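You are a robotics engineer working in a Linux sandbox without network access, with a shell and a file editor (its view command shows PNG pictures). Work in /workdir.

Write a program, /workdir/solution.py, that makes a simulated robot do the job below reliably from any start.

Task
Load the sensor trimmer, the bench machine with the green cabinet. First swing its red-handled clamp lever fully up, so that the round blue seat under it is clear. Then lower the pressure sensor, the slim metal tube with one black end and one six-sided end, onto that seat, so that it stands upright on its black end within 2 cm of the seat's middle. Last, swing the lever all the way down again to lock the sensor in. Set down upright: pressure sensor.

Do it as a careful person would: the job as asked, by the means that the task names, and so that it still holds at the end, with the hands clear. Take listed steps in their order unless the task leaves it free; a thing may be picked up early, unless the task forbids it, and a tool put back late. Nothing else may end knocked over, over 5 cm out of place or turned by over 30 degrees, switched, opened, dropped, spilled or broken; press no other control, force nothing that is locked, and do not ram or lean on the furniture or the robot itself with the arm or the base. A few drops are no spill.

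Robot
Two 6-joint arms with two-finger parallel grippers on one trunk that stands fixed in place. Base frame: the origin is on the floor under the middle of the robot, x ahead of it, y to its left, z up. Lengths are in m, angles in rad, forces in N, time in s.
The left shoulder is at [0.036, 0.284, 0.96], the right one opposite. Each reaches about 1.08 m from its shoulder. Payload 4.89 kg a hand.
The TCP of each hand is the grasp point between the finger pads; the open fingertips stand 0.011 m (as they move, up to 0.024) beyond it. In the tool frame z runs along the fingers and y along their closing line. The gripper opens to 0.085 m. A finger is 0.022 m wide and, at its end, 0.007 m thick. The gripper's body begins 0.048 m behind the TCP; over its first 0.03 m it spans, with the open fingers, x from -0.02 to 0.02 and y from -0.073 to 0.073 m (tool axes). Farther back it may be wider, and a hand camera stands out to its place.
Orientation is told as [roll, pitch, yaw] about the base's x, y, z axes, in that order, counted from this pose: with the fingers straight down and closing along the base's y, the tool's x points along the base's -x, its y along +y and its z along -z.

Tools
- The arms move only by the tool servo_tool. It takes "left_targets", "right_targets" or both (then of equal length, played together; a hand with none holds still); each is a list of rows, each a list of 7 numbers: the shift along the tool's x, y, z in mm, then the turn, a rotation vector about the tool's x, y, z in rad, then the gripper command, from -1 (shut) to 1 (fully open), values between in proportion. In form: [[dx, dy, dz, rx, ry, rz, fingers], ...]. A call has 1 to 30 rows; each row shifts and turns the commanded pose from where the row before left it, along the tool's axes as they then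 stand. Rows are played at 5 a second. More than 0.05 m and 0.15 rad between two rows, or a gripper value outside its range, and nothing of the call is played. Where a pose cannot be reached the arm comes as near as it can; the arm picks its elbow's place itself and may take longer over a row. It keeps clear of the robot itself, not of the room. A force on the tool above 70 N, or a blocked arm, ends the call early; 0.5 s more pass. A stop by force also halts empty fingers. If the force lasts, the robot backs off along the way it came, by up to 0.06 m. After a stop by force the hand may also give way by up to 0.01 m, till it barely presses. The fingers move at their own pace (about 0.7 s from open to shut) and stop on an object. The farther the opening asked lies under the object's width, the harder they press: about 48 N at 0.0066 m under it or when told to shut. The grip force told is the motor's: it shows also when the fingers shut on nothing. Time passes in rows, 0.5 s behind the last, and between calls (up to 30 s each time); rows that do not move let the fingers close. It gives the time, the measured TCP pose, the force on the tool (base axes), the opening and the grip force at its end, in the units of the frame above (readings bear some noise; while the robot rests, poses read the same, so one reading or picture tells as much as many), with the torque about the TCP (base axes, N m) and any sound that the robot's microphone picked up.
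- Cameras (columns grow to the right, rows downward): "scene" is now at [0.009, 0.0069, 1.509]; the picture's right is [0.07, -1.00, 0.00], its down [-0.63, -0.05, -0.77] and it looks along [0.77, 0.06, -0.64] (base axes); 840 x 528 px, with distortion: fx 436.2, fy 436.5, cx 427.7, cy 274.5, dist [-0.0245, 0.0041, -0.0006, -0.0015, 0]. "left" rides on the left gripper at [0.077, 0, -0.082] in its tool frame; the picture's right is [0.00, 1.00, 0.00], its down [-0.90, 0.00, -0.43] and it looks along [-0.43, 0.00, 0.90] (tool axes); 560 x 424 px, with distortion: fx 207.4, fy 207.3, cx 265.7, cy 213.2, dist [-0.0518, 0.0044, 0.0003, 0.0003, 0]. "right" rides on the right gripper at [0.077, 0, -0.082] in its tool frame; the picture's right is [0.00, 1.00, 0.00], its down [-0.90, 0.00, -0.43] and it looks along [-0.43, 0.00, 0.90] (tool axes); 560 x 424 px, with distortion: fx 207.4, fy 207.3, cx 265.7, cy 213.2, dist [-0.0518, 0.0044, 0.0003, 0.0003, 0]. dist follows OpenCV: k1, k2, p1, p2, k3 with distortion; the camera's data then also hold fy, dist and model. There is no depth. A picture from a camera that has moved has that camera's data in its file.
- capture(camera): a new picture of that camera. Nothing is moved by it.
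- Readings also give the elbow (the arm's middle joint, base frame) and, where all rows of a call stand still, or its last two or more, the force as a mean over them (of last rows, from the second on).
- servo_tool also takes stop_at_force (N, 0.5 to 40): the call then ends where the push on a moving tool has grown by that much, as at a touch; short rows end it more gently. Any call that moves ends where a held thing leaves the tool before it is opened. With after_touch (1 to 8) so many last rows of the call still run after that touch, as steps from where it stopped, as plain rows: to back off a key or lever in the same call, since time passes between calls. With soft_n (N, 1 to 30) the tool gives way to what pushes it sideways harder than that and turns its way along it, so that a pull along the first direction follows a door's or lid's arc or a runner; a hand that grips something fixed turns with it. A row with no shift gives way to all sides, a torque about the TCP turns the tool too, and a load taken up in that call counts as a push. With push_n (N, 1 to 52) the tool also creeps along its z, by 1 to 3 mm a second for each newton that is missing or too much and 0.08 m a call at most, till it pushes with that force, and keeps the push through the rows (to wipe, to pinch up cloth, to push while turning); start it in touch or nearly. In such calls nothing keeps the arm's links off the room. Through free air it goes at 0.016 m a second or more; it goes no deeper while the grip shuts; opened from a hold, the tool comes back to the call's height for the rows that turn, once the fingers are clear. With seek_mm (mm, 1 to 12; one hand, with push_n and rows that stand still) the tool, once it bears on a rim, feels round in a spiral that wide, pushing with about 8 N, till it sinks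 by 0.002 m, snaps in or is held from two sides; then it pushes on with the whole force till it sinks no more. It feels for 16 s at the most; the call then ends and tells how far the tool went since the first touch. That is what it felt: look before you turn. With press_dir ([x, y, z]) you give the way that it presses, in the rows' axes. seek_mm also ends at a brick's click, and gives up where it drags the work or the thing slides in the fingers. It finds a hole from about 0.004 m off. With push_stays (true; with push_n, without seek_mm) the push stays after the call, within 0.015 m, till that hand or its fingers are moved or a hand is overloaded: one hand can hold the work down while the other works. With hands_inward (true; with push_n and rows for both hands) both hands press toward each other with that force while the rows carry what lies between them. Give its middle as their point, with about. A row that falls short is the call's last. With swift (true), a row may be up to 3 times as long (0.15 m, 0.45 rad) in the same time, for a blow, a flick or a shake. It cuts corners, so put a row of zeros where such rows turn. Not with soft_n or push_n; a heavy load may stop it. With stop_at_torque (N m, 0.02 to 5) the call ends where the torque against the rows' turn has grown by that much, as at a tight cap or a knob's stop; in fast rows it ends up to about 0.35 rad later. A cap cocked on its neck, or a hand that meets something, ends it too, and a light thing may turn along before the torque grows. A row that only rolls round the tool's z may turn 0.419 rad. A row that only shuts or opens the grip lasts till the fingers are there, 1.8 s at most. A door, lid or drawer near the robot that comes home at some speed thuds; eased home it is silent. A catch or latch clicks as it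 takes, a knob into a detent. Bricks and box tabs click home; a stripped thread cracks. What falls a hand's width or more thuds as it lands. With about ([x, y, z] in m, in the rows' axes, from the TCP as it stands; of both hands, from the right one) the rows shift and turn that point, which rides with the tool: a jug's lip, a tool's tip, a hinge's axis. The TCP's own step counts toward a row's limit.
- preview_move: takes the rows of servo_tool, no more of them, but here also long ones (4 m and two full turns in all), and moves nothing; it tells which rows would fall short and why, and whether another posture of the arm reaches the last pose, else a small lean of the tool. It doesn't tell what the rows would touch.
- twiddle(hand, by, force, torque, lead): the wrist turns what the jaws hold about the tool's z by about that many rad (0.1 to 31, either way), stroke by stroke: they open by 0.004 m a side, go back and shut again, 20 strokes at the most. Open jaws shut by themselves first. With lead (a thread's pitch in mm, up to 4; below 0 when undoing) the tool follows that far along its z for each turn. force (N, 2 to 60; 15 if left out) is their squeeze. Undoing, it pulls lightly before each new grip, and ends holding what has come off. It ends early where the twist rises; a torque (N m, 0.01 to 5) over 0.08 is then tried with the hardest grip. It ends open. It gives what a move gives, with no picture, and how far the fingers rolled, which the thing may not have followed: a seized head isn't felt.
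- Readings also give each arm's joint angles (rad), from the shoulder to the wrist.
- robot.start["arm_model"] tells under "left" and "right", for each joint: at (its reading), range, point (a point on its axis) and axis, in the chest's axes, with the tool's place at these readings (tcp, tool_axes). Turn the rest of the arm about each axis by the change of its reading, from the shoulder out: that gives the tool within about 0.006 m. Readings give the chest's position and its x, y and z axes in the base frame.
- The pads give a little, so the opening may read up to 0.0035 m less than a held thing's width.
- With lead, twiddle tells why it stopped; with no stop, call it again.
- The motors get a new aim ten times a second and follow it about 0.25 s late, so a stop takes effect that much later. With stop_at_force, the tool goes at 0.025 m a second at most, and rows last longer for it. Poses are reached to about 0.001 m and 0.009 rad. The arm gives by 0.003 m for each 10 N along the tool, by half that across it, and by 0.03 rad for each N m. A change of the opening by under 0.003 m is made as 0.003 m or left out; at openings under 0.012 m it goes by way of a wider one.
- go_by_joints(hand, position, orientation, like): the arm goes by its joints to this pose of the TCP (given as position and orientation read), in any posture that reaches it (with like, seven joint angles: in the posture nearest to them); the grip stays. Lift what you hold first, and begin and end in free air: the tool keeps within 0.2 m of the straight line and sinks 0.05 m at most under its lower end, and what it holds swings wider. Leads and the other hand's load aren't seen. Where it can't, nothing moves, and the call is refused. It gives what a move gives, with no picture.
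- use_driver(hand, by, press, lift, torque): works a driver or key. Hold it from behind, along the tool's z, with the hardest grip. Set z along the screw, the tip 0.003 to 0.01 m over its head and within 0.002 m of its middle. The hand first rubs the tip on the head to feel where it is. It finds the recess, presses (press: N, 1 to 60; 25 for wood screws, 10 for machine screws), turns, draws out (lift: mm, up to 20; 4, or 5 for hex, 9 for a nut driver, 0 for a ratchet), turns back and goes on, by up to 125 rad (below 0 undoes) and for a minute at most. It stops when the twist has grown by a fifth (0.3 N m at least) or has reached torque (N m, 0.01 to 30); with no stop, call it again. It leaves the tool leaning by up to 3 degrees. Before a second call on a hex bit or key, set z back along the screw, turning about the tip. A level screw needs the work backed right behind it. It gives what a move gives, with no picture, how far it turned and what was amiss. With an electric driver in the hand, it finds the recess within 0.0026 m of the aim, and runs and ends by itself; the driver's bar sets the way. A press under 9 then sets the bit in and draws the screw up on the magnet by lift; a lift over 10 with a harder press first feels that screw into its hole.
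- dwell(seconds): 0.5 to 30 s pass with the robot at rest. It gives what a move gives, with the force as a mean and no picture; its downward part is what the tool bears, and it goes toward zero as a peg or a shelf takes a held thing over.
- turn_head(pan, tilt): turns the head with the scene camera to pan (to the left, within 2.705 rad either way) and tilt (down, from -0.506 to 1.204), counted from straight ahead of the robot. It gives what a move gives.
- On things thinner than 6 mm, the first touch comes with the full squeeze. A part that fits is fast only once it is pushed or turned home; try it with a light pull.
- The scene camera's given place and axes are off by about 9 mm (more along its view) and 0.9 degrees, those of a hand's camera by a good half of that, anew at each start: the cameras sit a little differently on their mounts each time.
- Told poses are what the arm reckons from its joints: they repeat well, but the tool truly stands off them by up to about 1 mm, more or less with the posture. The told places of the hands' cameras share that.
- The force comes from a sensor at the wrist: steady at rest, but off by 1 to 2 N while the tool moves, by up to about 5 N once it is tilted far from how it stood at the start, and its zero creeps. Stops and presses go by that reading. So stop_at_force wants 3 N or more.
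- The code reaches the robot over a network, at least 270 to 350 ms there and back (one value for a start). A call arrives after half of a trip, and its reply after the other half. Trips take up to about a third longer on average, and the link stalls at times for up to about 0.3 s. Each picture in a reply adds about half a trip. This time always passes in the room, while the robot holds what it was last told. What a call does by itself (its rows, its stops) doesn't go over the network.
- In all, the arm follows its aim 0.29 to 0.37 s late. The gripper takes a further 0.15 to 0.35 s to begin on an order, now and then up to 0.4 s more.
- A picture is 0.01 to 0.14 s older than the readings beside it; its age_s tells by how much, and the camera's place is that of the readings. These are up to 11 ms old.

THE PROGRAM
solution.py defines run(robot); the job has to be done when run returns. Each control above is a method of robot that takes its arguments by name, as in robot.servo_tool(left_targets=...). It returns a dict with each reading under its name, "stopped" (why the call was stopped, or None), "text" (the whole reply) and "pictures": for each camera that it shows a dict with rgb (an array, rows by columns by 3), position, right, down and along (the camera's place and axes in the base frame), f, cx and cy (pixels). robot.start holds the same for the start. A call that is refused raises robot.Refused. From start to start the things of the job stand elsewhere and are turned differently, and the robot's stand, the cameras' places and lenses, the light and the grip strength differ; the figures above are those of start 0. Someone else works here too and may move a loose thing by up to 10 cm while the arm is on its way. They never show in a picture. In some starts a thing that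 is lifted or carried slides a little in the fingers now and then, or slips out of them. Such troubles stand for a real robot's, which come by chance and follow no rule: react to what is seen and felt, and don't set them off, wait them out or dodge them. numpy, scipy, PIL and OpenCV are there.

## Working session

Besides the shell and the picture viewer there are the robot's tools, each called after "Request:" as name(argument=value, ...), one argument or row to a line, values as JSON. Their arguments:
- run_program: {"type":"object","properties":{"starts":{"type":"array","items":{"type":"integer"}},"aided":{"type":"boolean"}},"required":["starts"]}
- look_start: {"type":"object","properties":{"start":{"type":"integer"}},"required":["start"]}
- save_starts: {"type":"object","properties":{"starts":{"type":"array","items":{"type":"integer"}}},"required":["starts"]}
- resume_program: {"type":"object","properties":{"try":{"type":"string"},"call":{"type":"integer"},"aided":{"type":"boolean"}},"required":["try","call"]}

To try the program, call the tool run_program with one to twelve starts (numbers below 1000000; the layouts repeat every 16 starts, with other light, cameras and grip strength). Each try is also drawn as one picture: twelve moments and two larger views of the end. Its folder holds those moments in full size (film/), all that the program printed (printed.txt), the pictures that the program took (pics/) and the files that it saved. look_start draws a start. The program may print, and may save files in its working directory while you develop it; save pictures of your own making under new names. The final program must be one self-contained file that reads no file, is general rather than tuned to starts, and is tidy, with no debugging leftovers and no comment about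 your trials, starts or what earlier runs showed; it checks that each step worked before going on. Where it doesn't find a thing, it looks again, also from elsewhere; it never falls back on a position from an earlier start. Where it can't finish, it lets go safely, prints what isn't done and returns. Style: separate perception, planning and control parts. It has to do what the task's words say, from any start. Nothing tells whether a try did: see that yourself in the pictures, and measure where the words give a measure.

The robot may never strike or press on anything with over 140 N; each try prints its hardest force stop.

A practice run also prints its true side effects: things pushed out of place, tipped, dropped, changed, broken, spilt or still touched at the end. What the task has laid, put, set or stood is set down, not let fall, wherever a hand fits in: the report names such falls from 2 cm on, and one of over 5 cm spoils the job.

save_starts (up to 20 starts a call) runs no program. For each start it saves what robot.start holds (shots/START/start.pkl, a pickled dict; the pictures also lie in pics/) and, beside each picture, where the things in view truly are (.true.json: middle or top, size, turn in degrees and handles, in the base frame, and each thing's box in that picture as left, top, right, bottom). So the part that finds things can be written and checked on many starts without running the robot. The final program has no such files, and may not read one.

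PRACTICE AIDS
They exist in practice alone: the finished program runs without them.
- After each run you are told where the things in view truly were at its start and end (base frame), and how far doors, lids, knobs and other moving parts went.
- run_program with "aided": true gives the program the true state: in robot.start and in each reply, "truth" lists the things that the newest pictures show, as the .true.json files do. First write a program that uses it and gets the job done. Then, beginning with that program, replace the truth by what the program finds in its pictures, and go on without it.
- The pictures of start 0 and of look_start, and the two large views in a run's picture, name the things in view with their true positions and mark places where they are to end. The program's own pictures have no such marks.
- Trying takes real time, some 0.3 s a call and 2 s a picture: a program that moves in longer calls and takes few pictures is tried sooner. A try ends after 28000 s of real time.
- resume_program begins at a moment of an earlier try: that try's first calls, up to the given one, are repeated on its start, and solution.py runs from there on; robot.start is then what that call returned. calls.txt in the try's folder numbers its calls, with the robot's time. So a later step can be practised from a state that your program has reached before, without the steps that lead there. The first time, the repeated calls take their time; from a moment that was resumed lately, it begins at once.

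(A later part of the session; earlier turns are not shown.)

View /tmp/s313.png

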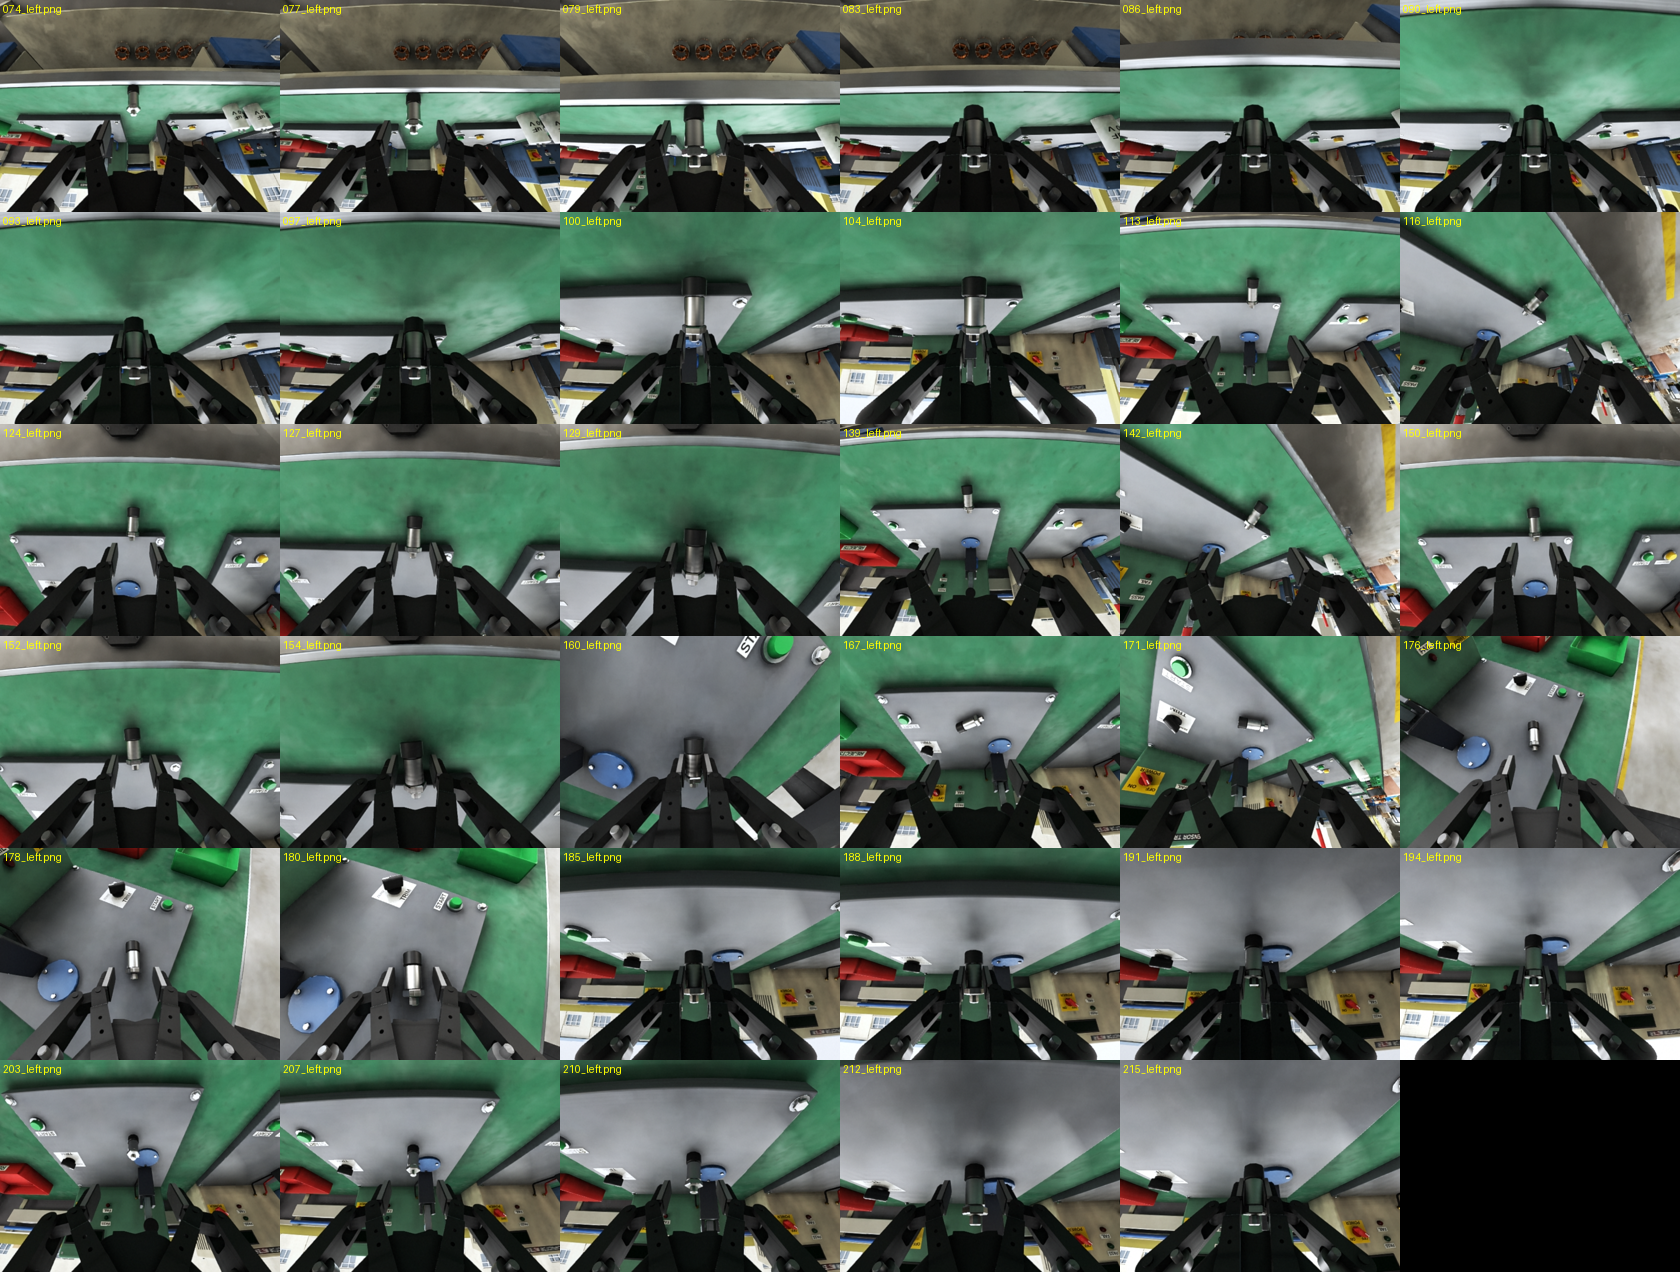

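View /tmp/s309.png

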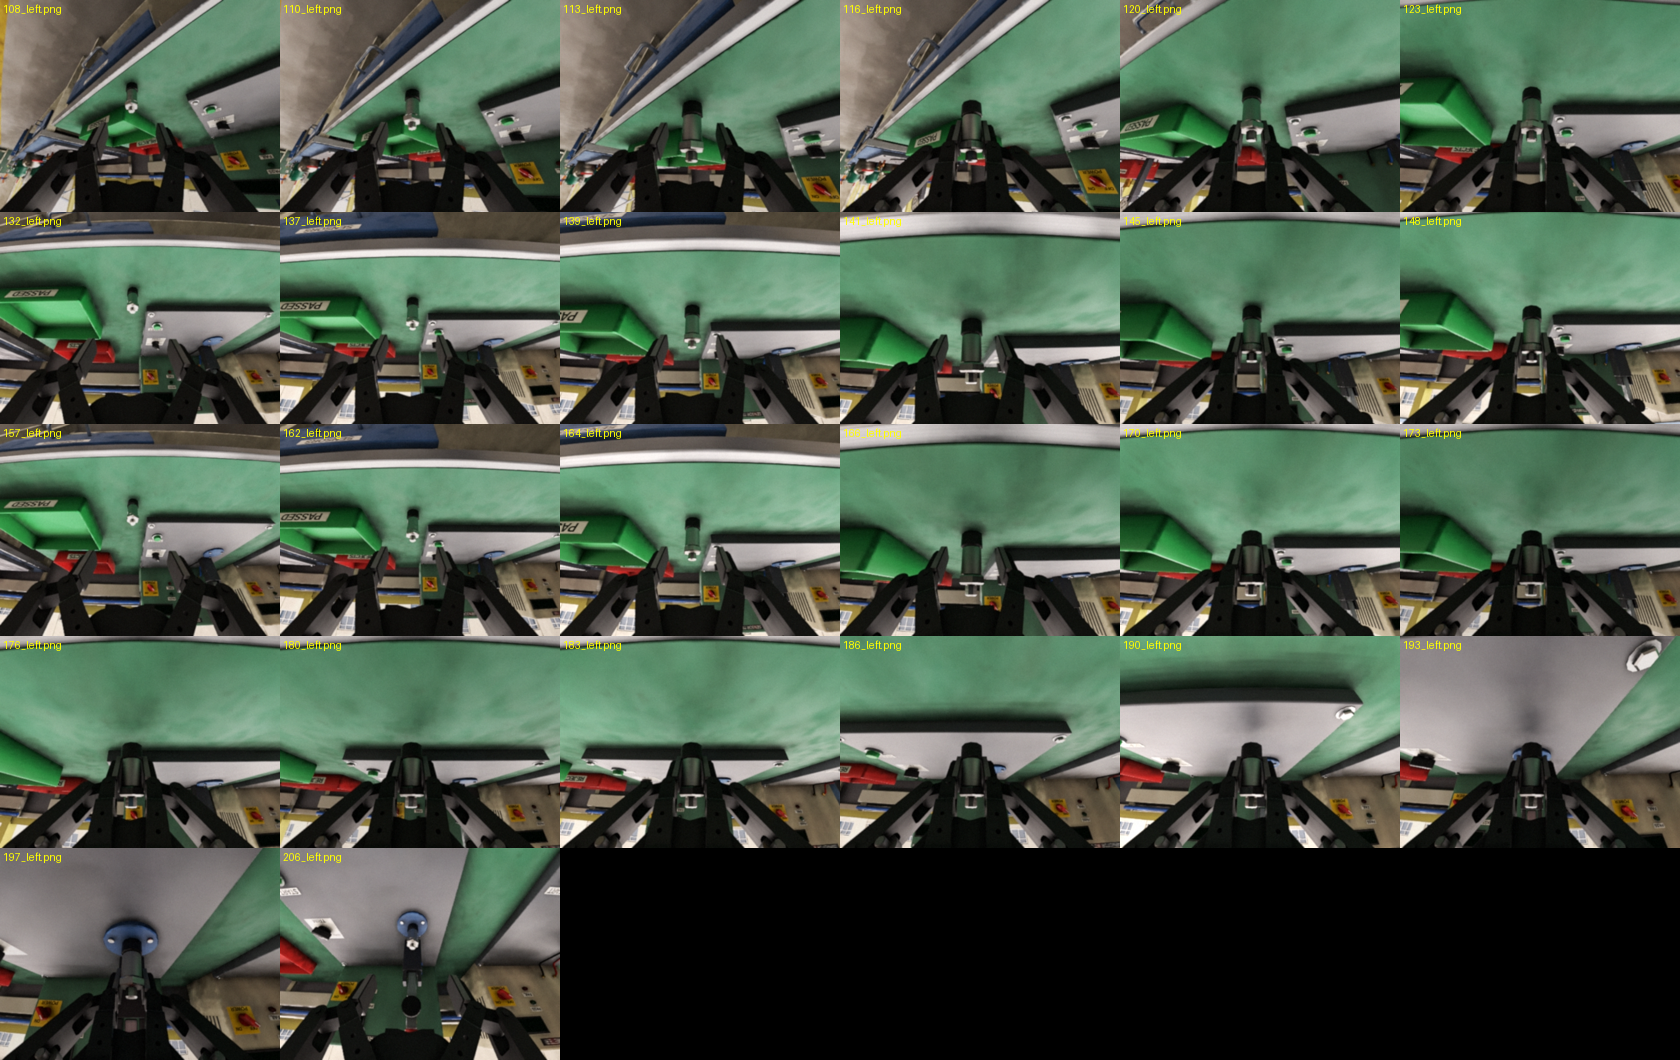

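View /tmp/s312.png

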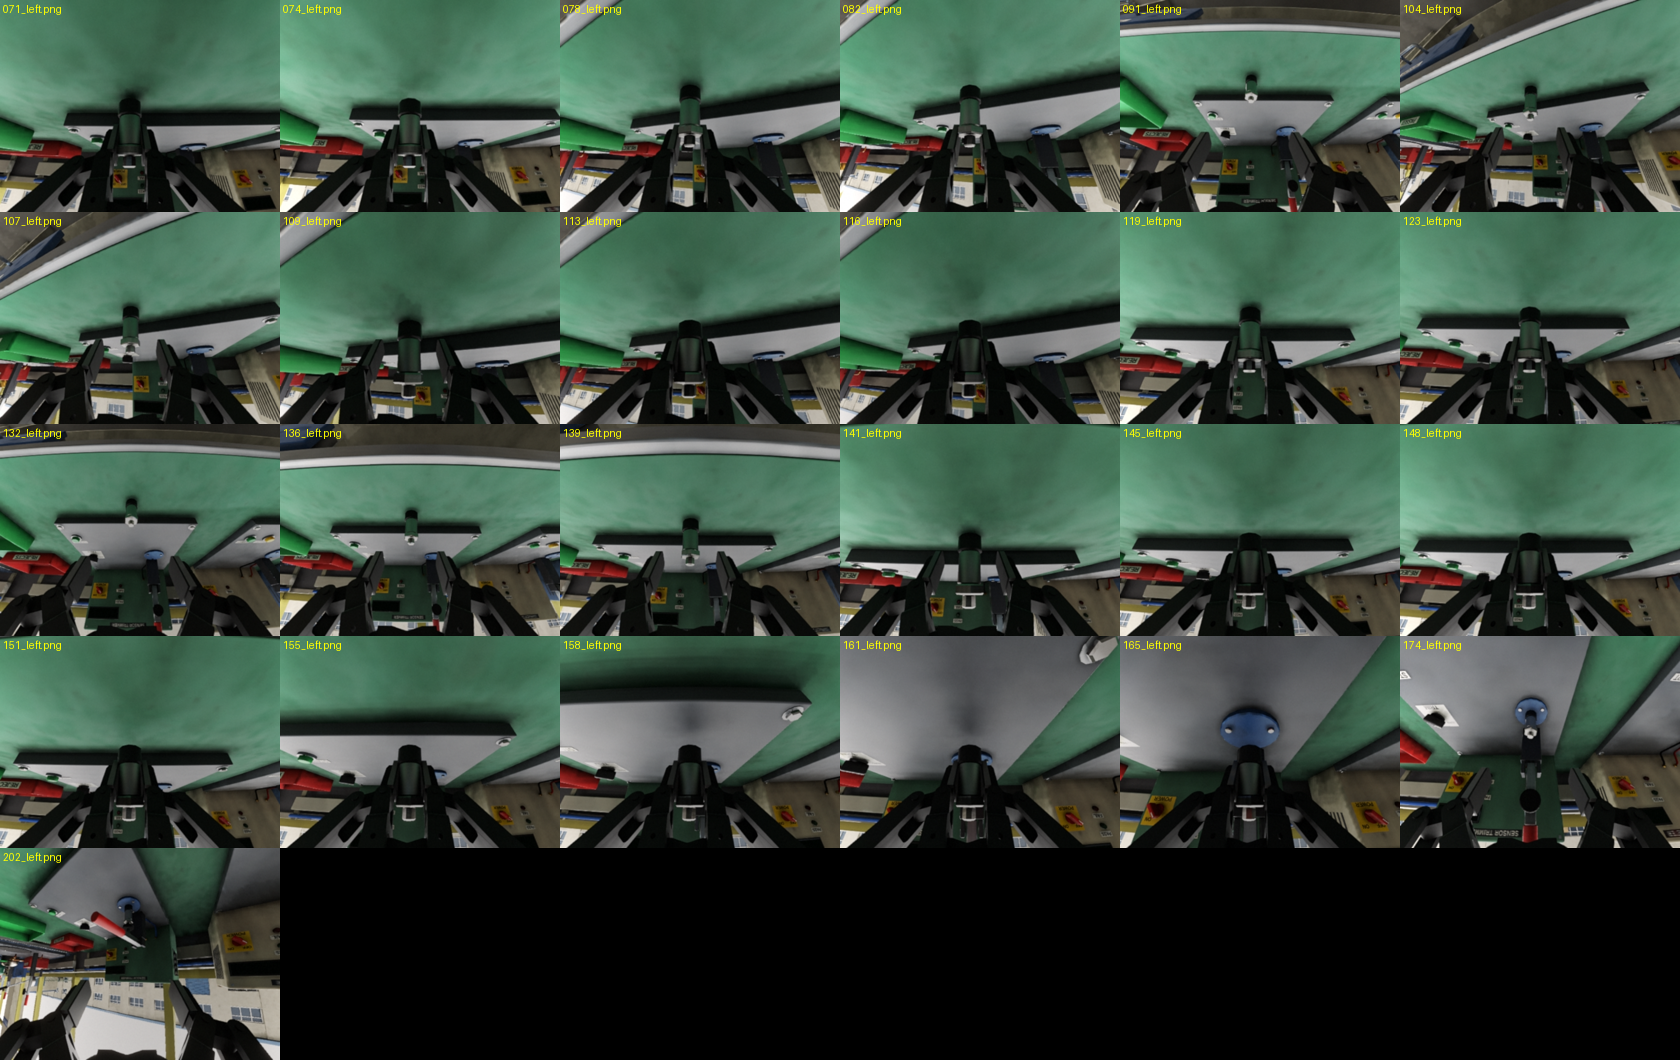

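```bash
cd /workdir && for s in 308 309 312 315; do echo == $s; awk '{print $4}' runs/029_start$s/calls.txt | sort | uniq -c; ls runs/029_start$s/pics/*.png | xargs -n1 basename | tr '\n' ' '; echo; done; for s in 300 301 302 303 304 305 306 307; do echo == $s;  awk '{print $4}' runs/028_start$s/calls.txt | sort | uniq -c | tr '\n' ' '; done
```

```text
== 308
     26 capture
     27 preview_move
     78 servo_tool
000_left.png 000_right.png 000_scene.png 005_right.png 009_right.png 013_right.png 016_right.png 020_right.png 023_right.png 027_right.png 055_right.png 058_right.png 063_right.png 066_right.png 068_right.png 072_right.png 075_right.png 085_right.png 089_right.png 092_right.png 094_right.png 098_right.png 101_right.png 105_right.png 108_right.png 112_right.png 115_right.png 124_right.png 155_right.png 
== 309
     37 capture
     76 preview_move
     96 servo_tool
000_left.png 000_right.png 000_scene.png 005_left.png 008_left.png 012_left.png 016_left.png 019_left.png 023_left.png 026_left.png 053_left.png 057_left.png 061_left.png 108_left.png 110_left.png 113_left.png 116_left.png 120_left.png 123_left.png 132_left.png 137_left.png 139_left.png 141_left.png 145_left.png 148_left.png 157_left.png 162_left.png 164_left.png 166_left.png 170_left.png 173_left.png 176_left.png 180_left.png 183_left.png 186_left.png 190_left.png 193_left.png 197_left.png 206_left.png 238_left.png 
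== 312
     37 capture
     45 preview_move
     92 servo_tool
000_left.png 000_right.png 000_scene.png 005_left.png 008_left.png 012_left.png 016_left.png 019_left.png 023_left.png 026_left.png 054_left.png 057_left.png 062_left.png 065_left.png 067_left.png 071_left.png 074_left.png 078_left.png 082_left.png 091_left.png 104_left.png 107_left.png 109_left.png 113_left.png 116_left.png 119_left.png 123_left.png 132_left.png 136_left.png 139_left.png 141_left.png 145_left.png 148_left.png 151_left.png 155_left.png 158_left.png 161_left.png 165_left.png 174_left.png 202_left.png 
== 315
     24 capture
     28 preview_move
    125 servo_tool
000_left.png 000_right.png 000_scene.png 005_left.png 008_left.png 012_left.png 016_left.png 019_left.png 023_left.png 026_left.png 053_left.png 057_left.png 061_left.png 064_left.png 066_left.png 070_left.png 074_left.png 077_left.png 081_left.png 085_left.png 088_left.png 092_left.png 095_left.png 105_left.png 146_left.png 176_left.png 205_left.png 
== 300
     22 capture      24 preview_move      68 servo_tool == 301
     19 capture      21 preview_move      66 servo_tool == 302
     21 capture      23 preview_move      67 servo_tool == 303
     20 capture      22 preview_move      67 servo_tool == 304
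     21 capture      23 preview_move      68 servo_tool == 305
     23 capture      25 preview_move      74 servo_tool == 306
     20 capture      22 preview_move      68 servo_tool == 307
     22 capture      24 preview_move      72 servo_tool 
```

```bash
cd /workdir && sed -n 1140,1286p solution.py && sed -n 1386,1506p solution.py && sed -n 84,180p runs/029_start315/calls.txt | awk '{printf "%s:%s:%s  ", $1,$2,substr($4,1,4)}'
```

```text
# Control
# ----------------------------------------------------------------------------

class Hand:
    """One hand with its camera. `aim` is its commanded pose, from which the rows count."""

    def __init__(self, robot, side):
        self.robot, self.side, self.reply = robot, side, robot.start
        self.arm = Arm(robot.start, side)
        self.aim, self.opening, self.mount = self.pose, FULL_GAP, NO_MOUNT_ERROR

    def reading(self, name):
        return np.array(self.reply[f"{self.side}_{name}"], float)

    @property
    def pose(self):
        turned = Rotation.from_euler("xyz", self.reading("orientation")).as_matrix()
        return Pose(self.reading("position"), turned @ STRAIGHT_DOWN)

    @property
    def joints(self):
        return self.reading("joint angles")

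    @property
    def force(self):
        return self.reading("wrist_force")

    @property
    def gap(self):
        return float(self.reading("finger_gap"))

    @property
    def clicked(self):
        return "click" in str(self.reply.get("heard"))

    @property
    def arrived(self):
        return np.linalg.norm(self.pose.position - self.aim.position) < 0.004

    @property
    def lost_hold(self):
        return self.gap < 0.006 or "left the tool" in str(self.reply.get("stopped"))

    def rows(self, poses):
        """The rows that lead from the aim through the poses."""
        return [[*(1000 * (pose.position - last.position) @ last.axes).tolist(),
                 *Rotation.from_matrix(last.axes.T @ pose.axes).as_rotvec().tolist(), 2 * self.opening / FULL_GAP - 1]
                for last, pose in zip([self.aim, *poses], poses)]

    def can_follow(self, way):
        rows = self.rows(steps_along(self.aim, way, 0.2, 30.0)[:30])
        return "fall short" not in self.robot.preview_move(**{f"{self.side}_targets": rows})["text"]

    def move(self, way, step=0.04, **options):
        """Moves through the poses; False where the robot stopped on the way."""
        poses = steps_along(self.aim, way, step)
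        for first in range(0, len(poses), 30):
            some = poses[first:first + 30]
            self.reply = self.robot.servo_tool(**{f"{self.side}_targets": self.rows(some)}, **options)
            self.aim = self.pose if self.reply["stopped"] else some[-1]
            if self.reply["stopped"]:
                return False
        return True

    def go(self, way, step=0.04):
        """Moves through free air and makes sure that the hand got there."""
        if not way:
            raise Failure("the arm cannot get where it should")
        goal = way[-1]
        for _ in range(2):
            if not self.move(way, step):
                raise Failure(f"the arm was stopped: {self.reply['stopped']}")
            if self.arrived:
                return
            self.aim, way = self.pose, [goal]
        raise Failure("the arm falls short")

    def feel(self, way, force, step=0.005):
        """Moves slowly; False where it met that force, lost what it held, or fell short."""
        if self.move(way, step, stop_at_force=force) and self.arrived:
            return True
        self.aim = self.pose
        return False

    def set_gap(self, opening):
        self.opening = opening
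        self.move([self.aim])

    def look(self, hide_fingers=True):
        view = View(self.robot.capture(camera=self.side)["pictures"][self.side], self.mount)
        return view.hide_fingers(self.pose, self.gap) if hide_fingers else view


class LeverControl:
    """Swings the clamp lever by its handle."""

    OPENING = 0.042

    def __init__(self, hand, planner):
        self.hand, self.planner = hand, planner

    def swing(self, up):
        """Swings the lever from where it is to its upper stop, or down into its latch."""
        hand, angle = self.hand, float(np.clip(self.planner.machine.lever, 0.0, LEVER_OPEN))
        strokes = ([stroke for stroke in STROKES if stroke[1] > angle + 2] or STROKES[-1:] if up else
                   [stroke for stroke in STROKES[::-1] if stroke[0] < angle - 2] or STROKES[:1])
        hand.opening = self.OPENING
        hand.go(self.planner.way_to(self.planner.on_handle(angle, strokes[0]).backed(RETREAT)))
        for stroke in strokes:
            self.grip(angle, stroke)
            start, angle = angle, stroke[1] if up else max(stroke[0], 4.0)
            if not hand.move(self.planner.arc(stroke, start, angle)):
                raise Failure("the lever does not move")
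            if stroke is strokes[-1]:
                angle = self.push_to_stop(stroke) if up else self.latch(stroke)
            hand.set_gap(self.OPENING)
        self.planner.machine = replace(self.planner.machine, lever=angle)
        hand.go([hand.aim.backed(RETREAT)])

    def grip(self, angle, stroke):
        if not self.hand.feel([self.planner.on_handle(angle, stroke)], 15.0):
            raise Failure("the fingers met something at the lever's handle")
        self.hand.set_gap(0.0)
        if abs(self.hand.gap - 2 * HANDLE_RADIUS) > 0.005:
            raise Failure("the fingers missed the lever's handle")

    def push_to_stop(self, stroke):
        """Goes on past the lever's upper end until the hand feels the stop."""
        before = self.hand.force
        for angle in LEVER_OPEN + np.arange(1.5, 8.0, 1.5):
            moved = self.hand.move([self.planner.on_handle(angle, stroke)])
            if not moved or (before - self.hand.force) @ direction(self.planner.machine.yaw) > 10.0:
                break
        return LEVER_OPEN

    def latch(self, stroke):
        """Presses the lever down by degrees until it has clicked and rests firmly on its stop."""
        hand, clicked = self.hand, False
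        for angle in np.arange(2.0, -14.0, -1.0):
            moved = hand.move([Pose(self.planner.on_handle(angle, stroke).position,
                                    self.planner.on_handle(max(angle, 0.0), stroke).axes)])
            clicked = clicked or hand.clicked
            if not moved or hand.force[2] > (15.0 if clicked else 52.0):
                break
        hand.move([self.planner.on_handle(-1.0, stroke)])
        return 0.0



class Job:
    """The steps in their order, each checked before the next."""

    def __init__(self, robot):
        self.robot = robot
        self.hands = {side: Hand(robot, side) for side in OTHER_SIDE}
        self.hand = self.planner = self.lever = self.sensor = None
        self.done = 0

    @property
    def undone(self):
        return ("swing the lever up", "stand the sensor on the seat", "swing the lever down")[self.done:]

    def do(self):
        rough = self.spot_trimmer()
        nearer = "left" if rough.seat[1] > 0.03 else "right"
        self.park(self.hands[OTHER_SIDE[nearer]])
        self.planner = Planner(self.hands[nearer], rough, [])
        self.work_with(nearer)
        self.locate_trimmer()
        sensor = likeliest(find_sensor(view, self.planner.machine) for view in self.planner.views[:3])
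        for _ in range(2):
            self.done = 0
            self.swing_lever(up=True)
            self.done = 1
            sensor = self.load_sensor(sensor)
            self.done = 2
            self.work_with(nearer)
            if self.still_seated(self.swing_lever(up=False), sensor):
                self.done = 3
                return self.withdraw()
        self.done = 1
        raise Failure("the sensor does not stay on the seat")

    def work_with(self, side):
        """Makes this the working hand, with the other one out of its way."""
        hand, taking_over = self.hands[side], self.hand is not None
        if hand is self.hand:
            return
        if taking_over:
            self.withdraw()
        self.hand = self.planner.hand = hand
        self.lever, self.sensor = LeverControl(hand, self.planner), SensorControl(hand, self.planner)
        if hand.mount is NO_MOUNT_ERROR:
            self.survey(confirmed=taking_over)

    def withdraw(self):
        self.hand.go(self.planner.way_to(self.planner.rest()))
        self.park(self.hand)

    def park(self, hand):
        """Moves a hand out to its own side, level, out of the way and of the scene camera's view."""
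        outward = 1.0 if hand.side == "left" else -1.0
        hand.go([Pose(np.array([0.38, 0.46 * outward, hand.aim.position[2]]), hand.aim.axes)])

    def spot_trimmer(self):
        """Where the trimmer roughly is, by the scene camera."""
        machine, score = spot_machine(View(self.robot.start["pictures"]["scene"]))
        for pan, tilt in HEAD_POSES:
            if score > TRIMMER_SEEN:
                break
            for hand in self.hands.values():
                self.park(hand)
            self.robot.turn_head(pan=pan, tilt=tilt)
            machine, score = spot_machine(View(self.robot.capture(camera="scene")["pictures"]["scene"]))
        if score <= TRIMMER_SEEN:
            raise Failure("the trimmer is not to be seen")
        return machine

    def survey(self, confirmed):
        """Learns the camera's mount from several sides; goes low only once the trimmer's place is confirmed."""
        hand, planner, rough, shots = self.hand, self.planner, self.planner.machine, []
        for place in SURVEY:
            if len(shots) == 3 and not confirmed:
                raise Failure("the hand's camera does not show the trimmer")
            way = planner.way_to(planner.camera_at(*place))
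            if way:
                hand.go(way)
                view = hand.look()
                shots.append((view.picture, hand.pose, hand.gap))
                if not confirmed:
                    machine, score = spot_machine(view)
                    confirmed = score > TRIMMER_SEEN and np.linalg.norm(machine.seat - rough.seat) < 0.15
                    planner.machine = machine if confirmed else rough
        if len(shots) < 4:
            raise Failure("the trimmer is out of reach")
        hand.mount = find_mount([picture for picture, _, _ in shots])
        planner.views += [View(picture, hand.mount).hide_fingers(pose, gap) for picture, pose, gap in shots]

    def locate_trimmer(self):
        """Fits the trimmer's pose to the survey's pictures."""
        planner = self.planner
        guess, _ = max((spot_machine(view) for view in planner.views[:3]), key=lambda found: found[1])
        planner.machine, score = fit_machine(planner.views, guess or planner.machine,
                                             [(3.0, [0.004, 0.004, 0.004, 2, 0]), (1.2, [0.001, 0.001, 0.001, 1, 0])])
        if score < TRIMMER_SEEN:
            raise Failure("the trimmer's pose is not clear")

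    def look_at_lever(self):
        self.hand.opening = FULL_GAP
        self.hand.go(self.planner.way_to_see_lever())
        view = self.hand.look()
        self.planner.machine = replace(self.planner.machine, lever=lever_angle(view, self.planner.machine))
        return view

    def swing_lever(self, up):
        """Swings the lever until a picture shows it at its end; gives that picture."""
        for _ in range(3):
            try:
                self.lever.swing(up)
            except Failure as trouble:
                print(f"Trying again: {trouble}.")
                self.let_go()
            view = self.look_at_lever()
            angle = self.planner.machine.lever
            if angle > LEVER_OPEN - 4.0 if up else angle < 1.5:
                return view
        raise Failure(f"the lever stays at {angle:.0f} degrees")

84:151.8:serv  85:152.1:capt  86:153.0:prev  87:156.1:serv  88:160.3:serv  89:162.6:serv  90:165.6:serv  91:167.3:serv  92:169.6:serv  93:171.3:serv  94:174.4:serv  95:176.1:serv  96:178.8:serv  97:181.1:serv  98:183.8:serv  99:185.0:serv  100:186.1:serv  101:187.2:serv  102:188.3:serv  103:189.4:serv  104:190.5:serv  105:191.6:serv  106:192.8:serv  107:193.9:serv  108:195.0:serv  109:196.1:serv  110:197.2:serv  111:198.3:serv  112:199.4:serv  113:200.6:serv  114:201.7:serv  115:202.8:serv  116:205.2:serv  117:206.5:serv  118:206.9:prev  119:210.0:serv  120:210.3:capt  121:210.8:prev  122:213.9:serv  123:218.1:serv  124:220.1:serv  125:221.2:serv  126:222.3:serv  127:223.4:serv  128:224.6:serv  129:225.7:serv  130:226.9:serv  131:228.0:serv  132:229.1:serv  133:230.2:serv  134:231.4:serv  135:232.5:serv  136:233.7:serv  137:234.8:serv  138:236.0:serv  139:237.1:serv  140:238.2:serv  141:239.3:serv  142:240.5:serv  143:242.8:serv  144:244.2:serv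  145:244.6:prev  146:247.8:serv  147:248.1:capt  148:248.6:prev  149:251.8:serv  150:255.9:serv  151:258.2:serv  152:259.3:serv  153:260.4:serv  154:261.6:serv  155:262.8:serv  156:263.9:serv  157:265.0:serv  158:266.1:serv  159:267.2:serv  160:268.3:serv  161:269.4:serv  162:270.6:serv  163:271.6:serv  164:272.8:serv  165:273.9:serv  166:275.0:serv  167:276.1:serv  168:277.2:serv  169:278.3:serv  170:280.6:serv  171:281.9:serv  172:282.3:prev  173:285.4:serv  174:285.8:capt  175:286.4:prev  176:289.4:serv  177:292.7:serv  
```

View /tmp/s315.png

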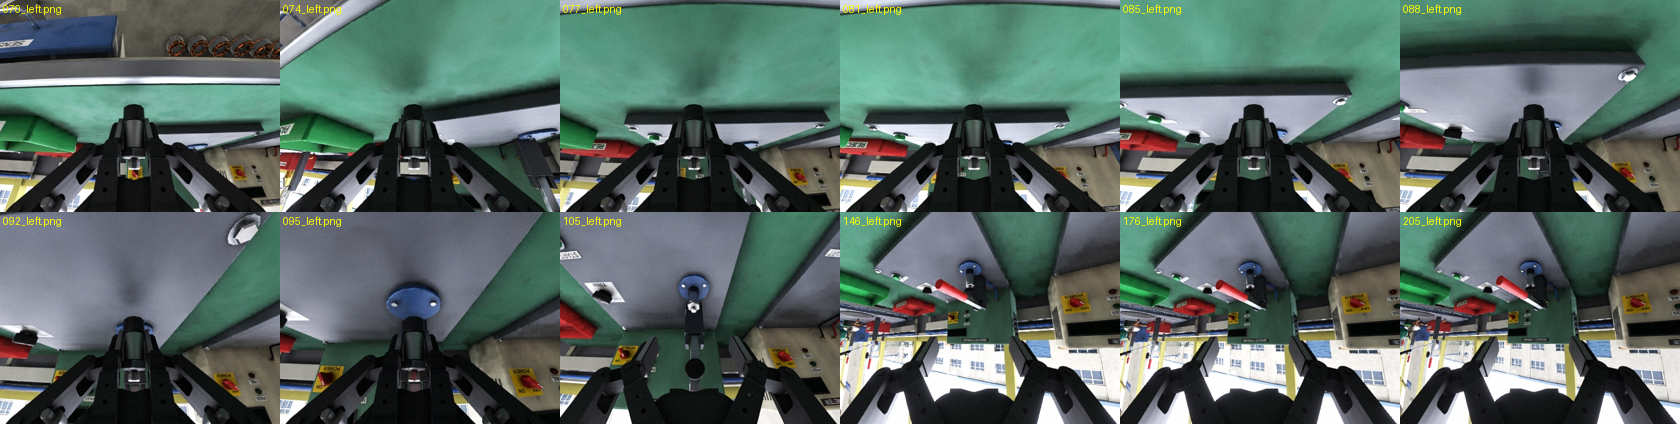

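View /workdir/runs/029_start315/film.png

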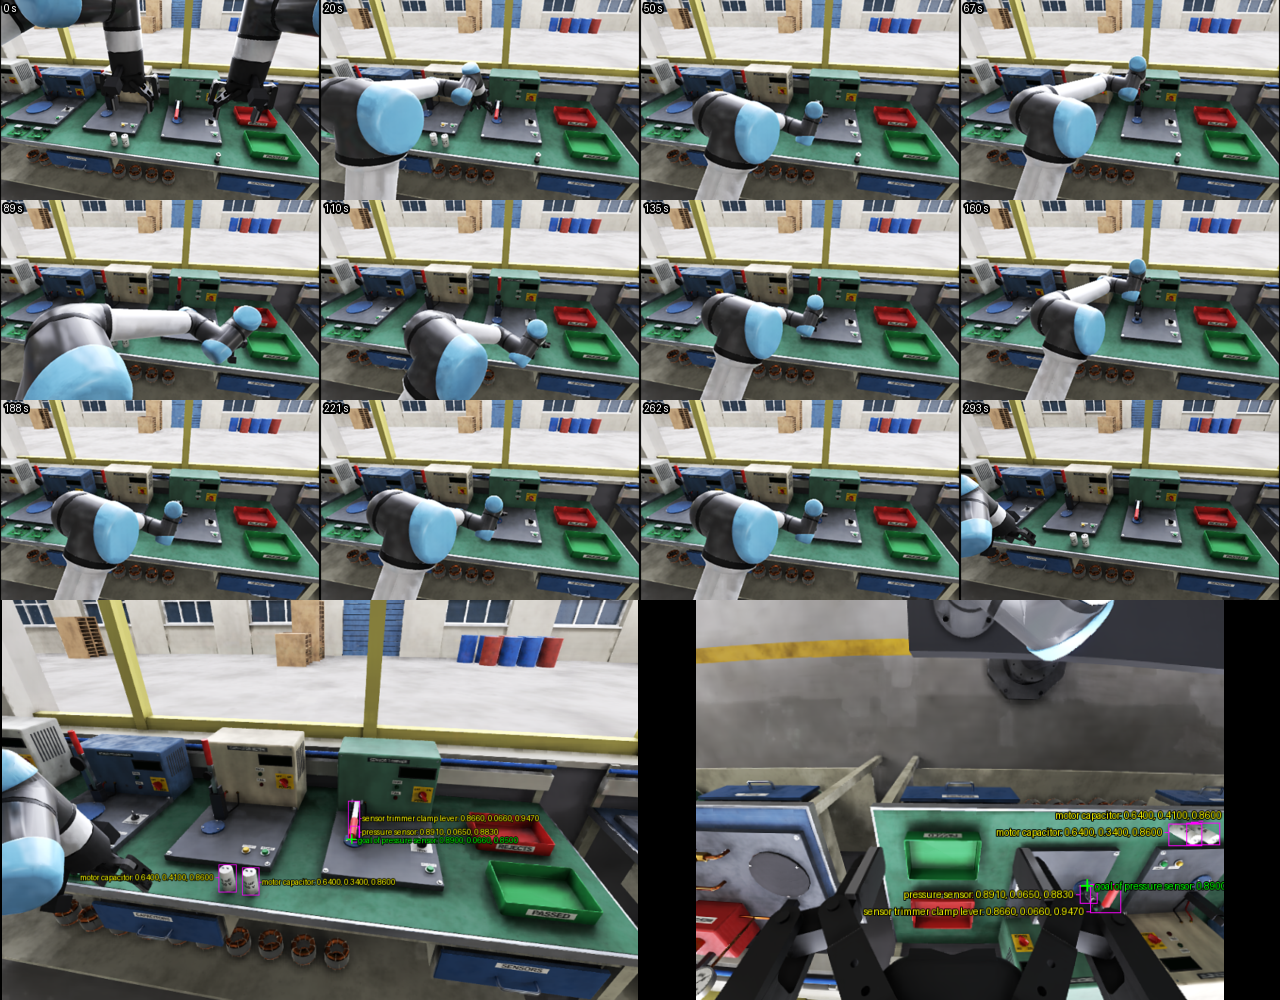

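```bash
cd /workdir && cat dev/build.sh && ls dev dev/src && cat dev/spy.py && sed -n 1,62p solution.py && sed -n 452,516p solution.py && sed -n 997,1006p solution.py
```

```text
#!/bin/sh
# build.sh [extra dev files]
cd /workdir/dev; cat src/*.py "$@" > /workdir/solution.py; python3 -m py_compile /workdir/solution.py && wc -l /workdir/solution.py
dev:
aided1.py
aided2.py
arm.py
base.py
build.sh
c1.txt
c2.txt
cam.py
cand.pkl
collect.py
data.py
ed.py
feat.pkl
lg.sh
lib.py
mont.py
new_weights.py
old
old_calib.py
pool.pkl
prev.py
ref.pkl
ref2.pkl
refit.py
resume.py
sm.sh
spy.py
src
swap.py
t_a.py
t_b.py
t_c.py
t_cal.py
t_cal2.py
t_cal3.py
t_cand.py
t_cover.py
t_feat.py
t_held.py
t_mach.py
t_mount.py
t_sel.py
t_sens.py
t_v.py
topple.py
train.py
train.txt

dev/src:
a_model.py
b_view.py
c_calib.py
d_machine.py
e_a.py
e_sensor.py
f_plan.py
g_control.py
h_job.py


# ---- dev only: records calls, pictures and truth ----
import pickle as _pk, sys as _sys, time as _time, traceback as _tb
_real_run = run
_LOG = open('log.txt', 'w')
def _p(*a): _LOG.write(' '.join(map(str, a)) + '\n'); _LOG.flush()
np.set_printoptions(precision=1, suppress=True, linewidth=200)
def _truth(rep, name):
    T = rep.get('truth') or []
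    if isinstance(T, dict): T = T.get('things', [])
    return next((t for t in T if t['name'] == name), None)
class _Spy:
    def __init__(s, r):
        s.r = r; s.start = r.start; s.Refused = r.Refused; s.D = []; s.n = 0; s.S = _truth(r.start, 'pressure sensor'); s.L = _truth(r.start, 'sensor trimmer clamp lever'); s.last = r.start; s.job = None
        s.N = np.array(s.L['pivot']) - [0.064, 0, 0.101] if s.L else None
    def where(s):
        return '/'.join(f.name for f in _tb.extract_stack()[:-2] if f.name not in ('run', 'do', '<module>', 'move', 'look', '_real_run', '_run_code', '_run_module_as_main', 'load_sensor', 'swing_lever', 'bring_on'))[-36:]
    def note(s, r):
        s.n += 1; s.S = _truth(r, 'pressure sensor') or s.S; s.L = _truth(r, 'sensor trimmer clamp lever') or s.L or dict(now=-99)
        return ('| L %.1f S %s %d' % (s.L['now'], (np.array(s.S['centre']) - s.N) * 1000, s.S['tilt'])) if s.N is not None and s.S else ''
    def servo_tool(s, **k):
        r = s.last = s.r.servo_tool(**k); h = 'left' if 'left_targets' in k else 'right'; t = s.note(r)
        _p(s.n, '%.0fs' % r['clock'], s.where(), len(k[h + '_targets']), np.array(r[h + '_position']) * 1000, 'F', np.array(r[h + '_wrist_force']), 'gap %.1f' % (r[h + '_finger_gap'] * 1000), (r['stopped'] or '')[28:75], r.get('heard', ''), t)
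        return r
    def preview_move(s, **k):
        r = s.r.preview_move(**k); s.n += 1
        if 'short' in r['text']: _p(s.n, 'preview', r['text'][:130])
        return r
    def turn_head(s, **k): r = s.r.turn_head(**k); s.note(r); return r
    def capture(s, camera):
        r = s.r.capture(camera=camera); t = s.note(r); _p(s.n, 'capture', s.where(), t)
        if camera != 'scene':
            H = s.job.hands[camera]
            s.D.append(dict(n=s.n, tag=s.where(), pic=r['pictures'][camera], sensor=s.S, seen=_truth(r, 'pressure sensor') is not None, lever=s.L and s.L['now'], tool=(H.pose.position, H.pose.axes), gap=H.gap, N=s.N, hand=camera))
        return r
def run(robot):
    spy = _Spy(robot); G = globals()
    def wrap(name, show):
        f = G[name]
        def g(*a, **k):
            t = _time.time(); r = f(*a, **k)
            if _sys._getframe(1).f_code.co_name not in ('resting_candidates', '<listcomp>'): _p('   ', name, show(r, *a), '%.1fs' % (_time.time() - t))
            return r
        G[name] = g
    def err(p, ref): return (p - np.array(ref)) * 1000 if ref is not None else p * 1000
    def sens(r, *a): return r and ('lying %.0f' % heading_of(r.axis) if r.lying else 'up', 'score %.1f' % r.score, 'err', err(r.middle, spy.S and spy.S['centre']))
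    wrap('borne_out', sens); wrap('find_sensor', sens); wrap('fit_resting', sens); wrap('lever_angle', lambda r, *a: r)
    wrap('find_mount', lambda r, *a: (r[:3] * 1000, np.degrees(r[3:])))
    for n in ('spot_machine', 'fit_machine'): wrap(n, lambda r, *a: r[0] and (err(r[0].seat, spy.N), 'yaw %.1f' % r[0].yaw, '%.2f' % r[1]))
    wrap('fit_held', lambda r, v, pose, h: ('score %.2f' % r.score, 'grip at %.1f' % (-r.foot @ r.axis * 1000), 'lean %.1f' % upright_lean(r), 'tilt %.1f' % r.in_base(pose).tilt, 'err', err(r.in_base(pose).middle, spy.S and spy.S['centre'])))
    init = Job.__init__
    def ji(self, r): init(self, r); spy.job = self
    Job.__init__ = ji
    G['print'] = lambda *a, **k: _p(*a) if k or 'Trying' in str(a[0]) else __import__('builtins').print(*a)
    if 'meddle' in G: meddle(spy)
    try: _real_run(spy)
    except Exception: _p(_tb.format_exc()); raise
    finally:
        J = spy.job
        if J.planner: _pk.dump(dict(D=spy.D, mount=J.hand.mount, seat=J.planner.machine.seat, yaw=J.planner.machine.yaw), open('rec.pkl', 'wb'))
"""Load the sensor trimmer: lever up, pressure sensor upright on the seat, lever down.

Parts: the things' shapes, perception, planning, control, and the job itself.
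Lengths are in metres; angles are in degrees unless a name says otherwise.
"""

import itertools
from contextlib import suppress
from dataclasses import dataclass, replace
from functools import cached_property

import cv2
import numpy as np
from scipy.optimize import least_squares
from scipy.sparse import coo_matrix
from scipy.sparse.csgraph import connected_components
from scipy.spatial.transform import Rotation

# ----------------------------------------------------------------------------
# Shapes of the things
# ----------------------------------------------------------------------------

UP = np.array([0.0, 0.0, 1.0])

# The trimmer, in its own axes: origin in the middle of the seat's top, x toward the cabinet.
SEAT_RADIUS = 0.037
PLATE_TOP = -0.008
BENCH_TOP = -0.030
PLATE_X, PLATE_Y = (-0.166, 0.190), (-0.274, 0.082)
BENCH_X, BENCH_Y = (-0.330, 0.190), (-0.750, 0.750)
PIVOT = np.array([0.064, 0.0, 0.101])
LEVER_OPEN = 88.0
HANDLE_SPAN = (0.093, 0.183)
HANDLE_RADIUS = 0.011
CONTROLS = np.array([                                     # boxes as (low corner, high corner)
    [[-0.012, -0.248, -0.008], [0.032, -0.204, 0.022]],   # the trim knob
    [[-0.128, -0.259, -0.008], [-0.092, -0.223, 0.008]]])  # the start button
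FIXTURES = np.array([
    *CONTROLS,
    [[0.043, -0.021, -0.008], [0.090, 0.021, 0.120]],     # the lever's post
    [[0.075, -0.055, -0.008], [0.190, 0.055, 0.060]],     # the leads behind it
    [[0.160, -0.274, -0.008], [0.450, 0.082, 0.220]]])    # the cabinet with its switch
NEIGHBOURS = np.array([                                   # room left for the machines beside it
    [[0.160, -2.000, -0.030], [0.450, 2.000, 0.220]],
    [[0.030, 0.350, -0.030], [0.160, 2.000, 0.300]]])
LOOSE_TOP = BENCH_TOP + 0.09                              # of the loose things on the bench

# The sensor's parts as (from, to, radius), along its axis from the black end.
FOOT = (0.0010, 0.0190, 0.0120)
TUBE = (0.0190, 0.0480, 0.0108)
HEXAGON = (0.0480, 0.0560, 0.0123)
SPIGOT = (0.0560, 0.0660, 0.0057)
SENSOR_LENGTH = SPIGOT[1]
SENSOR_RADIUS = FOOT[2]

# The hand, in tool axes.
CAMERA_IN_TOOL = np.array([0.077, 0.0, -0.082])
FULL_GAP = 0.085
WRIST_RADIUS = 0.075     # of balls round the arm's wrist joints
STRAIGHT_DOWN = np.diag([-1.0, 1.0, -1.0])




def colour_edge(view, colour, edge, reach):
    """How clearly an outline has the colour just inside and not just outside (-1 to 1)."""
    pixels, normals = edge
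    inner = view.read(colour, pixels - reach * normals, 0.6 * reach)
    outer = view.read(colour, pixels + reach * normals, 0.6 * reach)
    return np.mean((inner - outer) * view.shows(pixels), 1)


def plate_outline(view, seats, yaws):
    """Points on the plate's front and side outlines, with outward normals in the picture."""
    (near, far), (right, left) = PLATE_X, PLATE_Y
    share = np.linspace(0.05, 0.95, 10)[:, None]
    ends = np.array([[[near, left], [far, left]], [[near, right], [near, left]], [[far, right], [near, right]]])
    flat = np.concatenate([start + share * (end - start) for start, end in ends])
    runs = np.repeat(unit(ends[:, 1] - ends[:, 0]), len(share), 0)
    plane = np.stack([direction(yaws), direction(yaws + 90.0)], 1)
    points, runs = seats[:, None] + flat @ plane, runs @ plane
    face_seen = np.sum((view.position - points) * np.cross(UP, runs), -1, keepdims=True) > 0
    points = points + np.where(face_seen, BENCH_TOP, PLATE_TOP) * UP
    pixels = view.project(points)
    return pixels, unit(view.project(points + 1e-4 * runs) - pixels)[..., ::-1] * [1, -1]


def machine_scores(view, poses, reach):
    """Scores of the blue seat, the red handle and the plate, for rows of (x, y, z, yaw, lever angle)."""
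    seats, yaws, levers = poses[:, :3], poses[:, 3], poses[:, 4]
    upright = np.tile(UP, (len(poses), 1))
    disc = outline(view, seats - 0.005 * UP, upright, 0.005, SEAT_RADIUS, around=16)
    axis = direction(yaws + 180.0, levers)
    start = seats + PIVOT[0] * direction(yaws) + PIVOT[2] * UP + HANDLE_SPAN[0] * axis
    handle = outline(view, start, axis, HANDLE_SPAN[1] - HANDLE_SPAN[0], HANDLE_RADIUS, along=10, around=7)
    return np.stack([colour_edge(view, "blue", join([disc["start"], disc["end"]]), reach),
                     colour_edge(view, "red", join(handle.values()), reach),
                     -colour_edge(view, "green", plate_outline(view, seats, yaws), reach)], -1)


def fit_machine(views, guess, stages):
    """The trimmer's pose that best fits the views; stages are (reach in px, first steps)."""
    pose = np.r_[guess.seat, guess.yaw, guess.lever]
    for reach, steps in stages:
        def score(poses):
            return np.mean([machine_scores(view, poses, reach)[:, :2].mean(1) for view in views], 0)
        pose, value = climb(score, pose, steps, 4)
    return Machine(pose[:3], pose[3], pose[4]), value


def lever_angle(view, machine):
    """The lever's angle as the view shows it."""
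    angles = np.arange(-4.0, LEVER_OPEN + 5.0, 0.25)
    poses = np.c_[np.tile([*machine.seat, machine.yaw], (len(angles), 1)), angles]
    scores = machine_scores(view, poses, 2.0)[:, 1]
    if scores.max() < TRIMMER_SEEN:
        raise Failure("the lever's handle is not to be seen")
    return float(angles[np.argmax(scores)])


def cabinet_green(view, machine):
    """How green the place is where this machine's cabinet would be."""
    y, z = np.meshgrid(np.linspace(-0.10, 0.05, 5), np.linspace(0.03, 0.15, 4))
    front = machine.to_base(np.stack([np.full(y.size, PLATE_X[1]), y.ravel(), z.ravel()], -1))
    return float(view.read("green", view.project(front)[None]).mean())


    def way_to_see_lever(self):
        sides = (1, -1) if self.hand.side == "left" else (-1, 1)
        return self.first_way(self.camera_at(-0.24, 0.15 * side, 0.22, 52.0, -30.0 * side) for side in sides)

    def on_handle(self, angle, stroke):
        return Pose.leaning(self.machine.lever_point(angle, LEVER_GRIP), stroke[2] - angle, self.machine.yaw)

    def arc(self, stroke, start, end):
        return [self.on_handle(angle, stroke) for angle in np.linspace(start, end, 2 + int(abs(end - start) / 3))[1:]]
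```

```bash
cd /workdir && dev/build.sh spy.py && cat dev/lg.sh dev/sm.sh; grep -n "STROKES\|LEVER_GRIP" dev/src/*.py | head
```

```text
1652 /workdir/solution.py
#!/bin/sh
# the sensor part of a log
awk '/lever_angle/{n++; if(n==1){next}} n==1' /workdir/runs/$1/log.txt | grep -v ' capture \| swing' | sed "s/array//g; s/'//g; s/| L [0-9.]* /|/; s/carry\/carry_to/c/; s/  */ /g" | cut -c1-170
#!/bin/sh
# short summary of logs
for r in "$@"; do echo "== $r"; grep -E "TOPPLE|WRONG|FOOL|Trying|Traceback|Error|preview|passed its|blocked" /workdir/runs/$r/log.txt | sed "s/array//g; s/'//g; s/  */ /g; s/Trying again: //; s/hand would fall short: //" | cut -c1-110 | uniq -c | sed 's/^ *1 //' | head -${N:-24}; done
dev/src/f_plan.py:9:LEVER_GRIP = 0.152       # from the pivot
dev/src/f_plan.py:12:STROKES = ((0.0, 30.0, 50.0), (30.0, 60.0, 100.0), (60.0, LEVER_OPEN, 140.0))
dev/src/f_plan.py:170:        return Pose.leaning(self.machine.lever_point(angle, LEVER_GRIP), stroke[2] - angle, self.machine.yaw)
dev/src/g_control.py:106:        strokes = ([stroke for stroke in STROKES if stroke[1] > angle + 2] or STROKES[-1:] if up else
dev/src/g_control.py:107:                   [stroke for stroke in STROKES[::-1] if stroke[0] < angle - 2] or STROKES[:1])
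```

Request:
run_program(
  starts=[315],
  aided=true,
)

```text
start 315: the program ran to its end; ended at 219 s after 123 calls; force stops 0; side effects: none; picture: runs/030_start315/film.png
truly, at the start (base frame, m): sensor trimmer clamp lever middle [0.866, 0.066, 0.947], turned to -0.0 degrees (shut 0.0, open 88.0); pressure sensor middle [0.602, -0.168, 0.853], turned -24.0 degrees; sensor trimmer nest top [0.89, 0.066, 0.85], turned 0.0 degrees
truly, at the end (base frame, m): sensor trimmer clamp lever middle [0.866, 0.066, 0.947], turned to 0.0 degrees (shut 0.0, open 88.0); pressure sensor middle [0.891, 0.067, 0.883], turned -22.0 degrees; sensor trimmer nest top [0.89, 0.066, 0.85], turned 0.0 degrees; motor capacitor middle [0.64, 0.41, 0.86], turned -90.0 degrees; motor capacitor middle [0.64, 0.34, 0.86], turned -90.0 degrees
truly, parts that move: sensor trimmer clamp lever turns from 0 (shut) to 88 (open) degrees: -0 at the start, -0 to 88 on the way, 0 at the end; capacitor meter start button slides from 0 (shut) to 5 (open) mm: -0 at the start, -0 to -0 on the way, -0 at the end; capacitor meter discharge button slides from 0 (shut) to 5 (open) mm: -0 at the start, -0 to -0 on the way, -0 at the end; sensor trimmer start button slides from 0 (shut) to 5 (open) mm: -0 at the start, -0 to -0 on the way, -0 at the end; sensor trimmer trim switch turns from 0 (shut) to 90 (open) degrees: 0 at the start, 0 to 0 on the way, 0 at the end; sensor trimmer power switch turns from 0 (shut) to 90 (open) degrees: -0 at the start, -0 to -0 on the way, -0 at the end; capacitor meter power switch turns from 0 (shut) to 90 (open) degrees: -0 at the start, -0 to -0 on the way, -0 at the end; electrical bench sensors drawer slides from 0 (shut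) to 363 (open) mm: 0 at the start, 0 to 0 on the way, 0 at the end
Done: the sensor stands on the seat and the lever is down.
```

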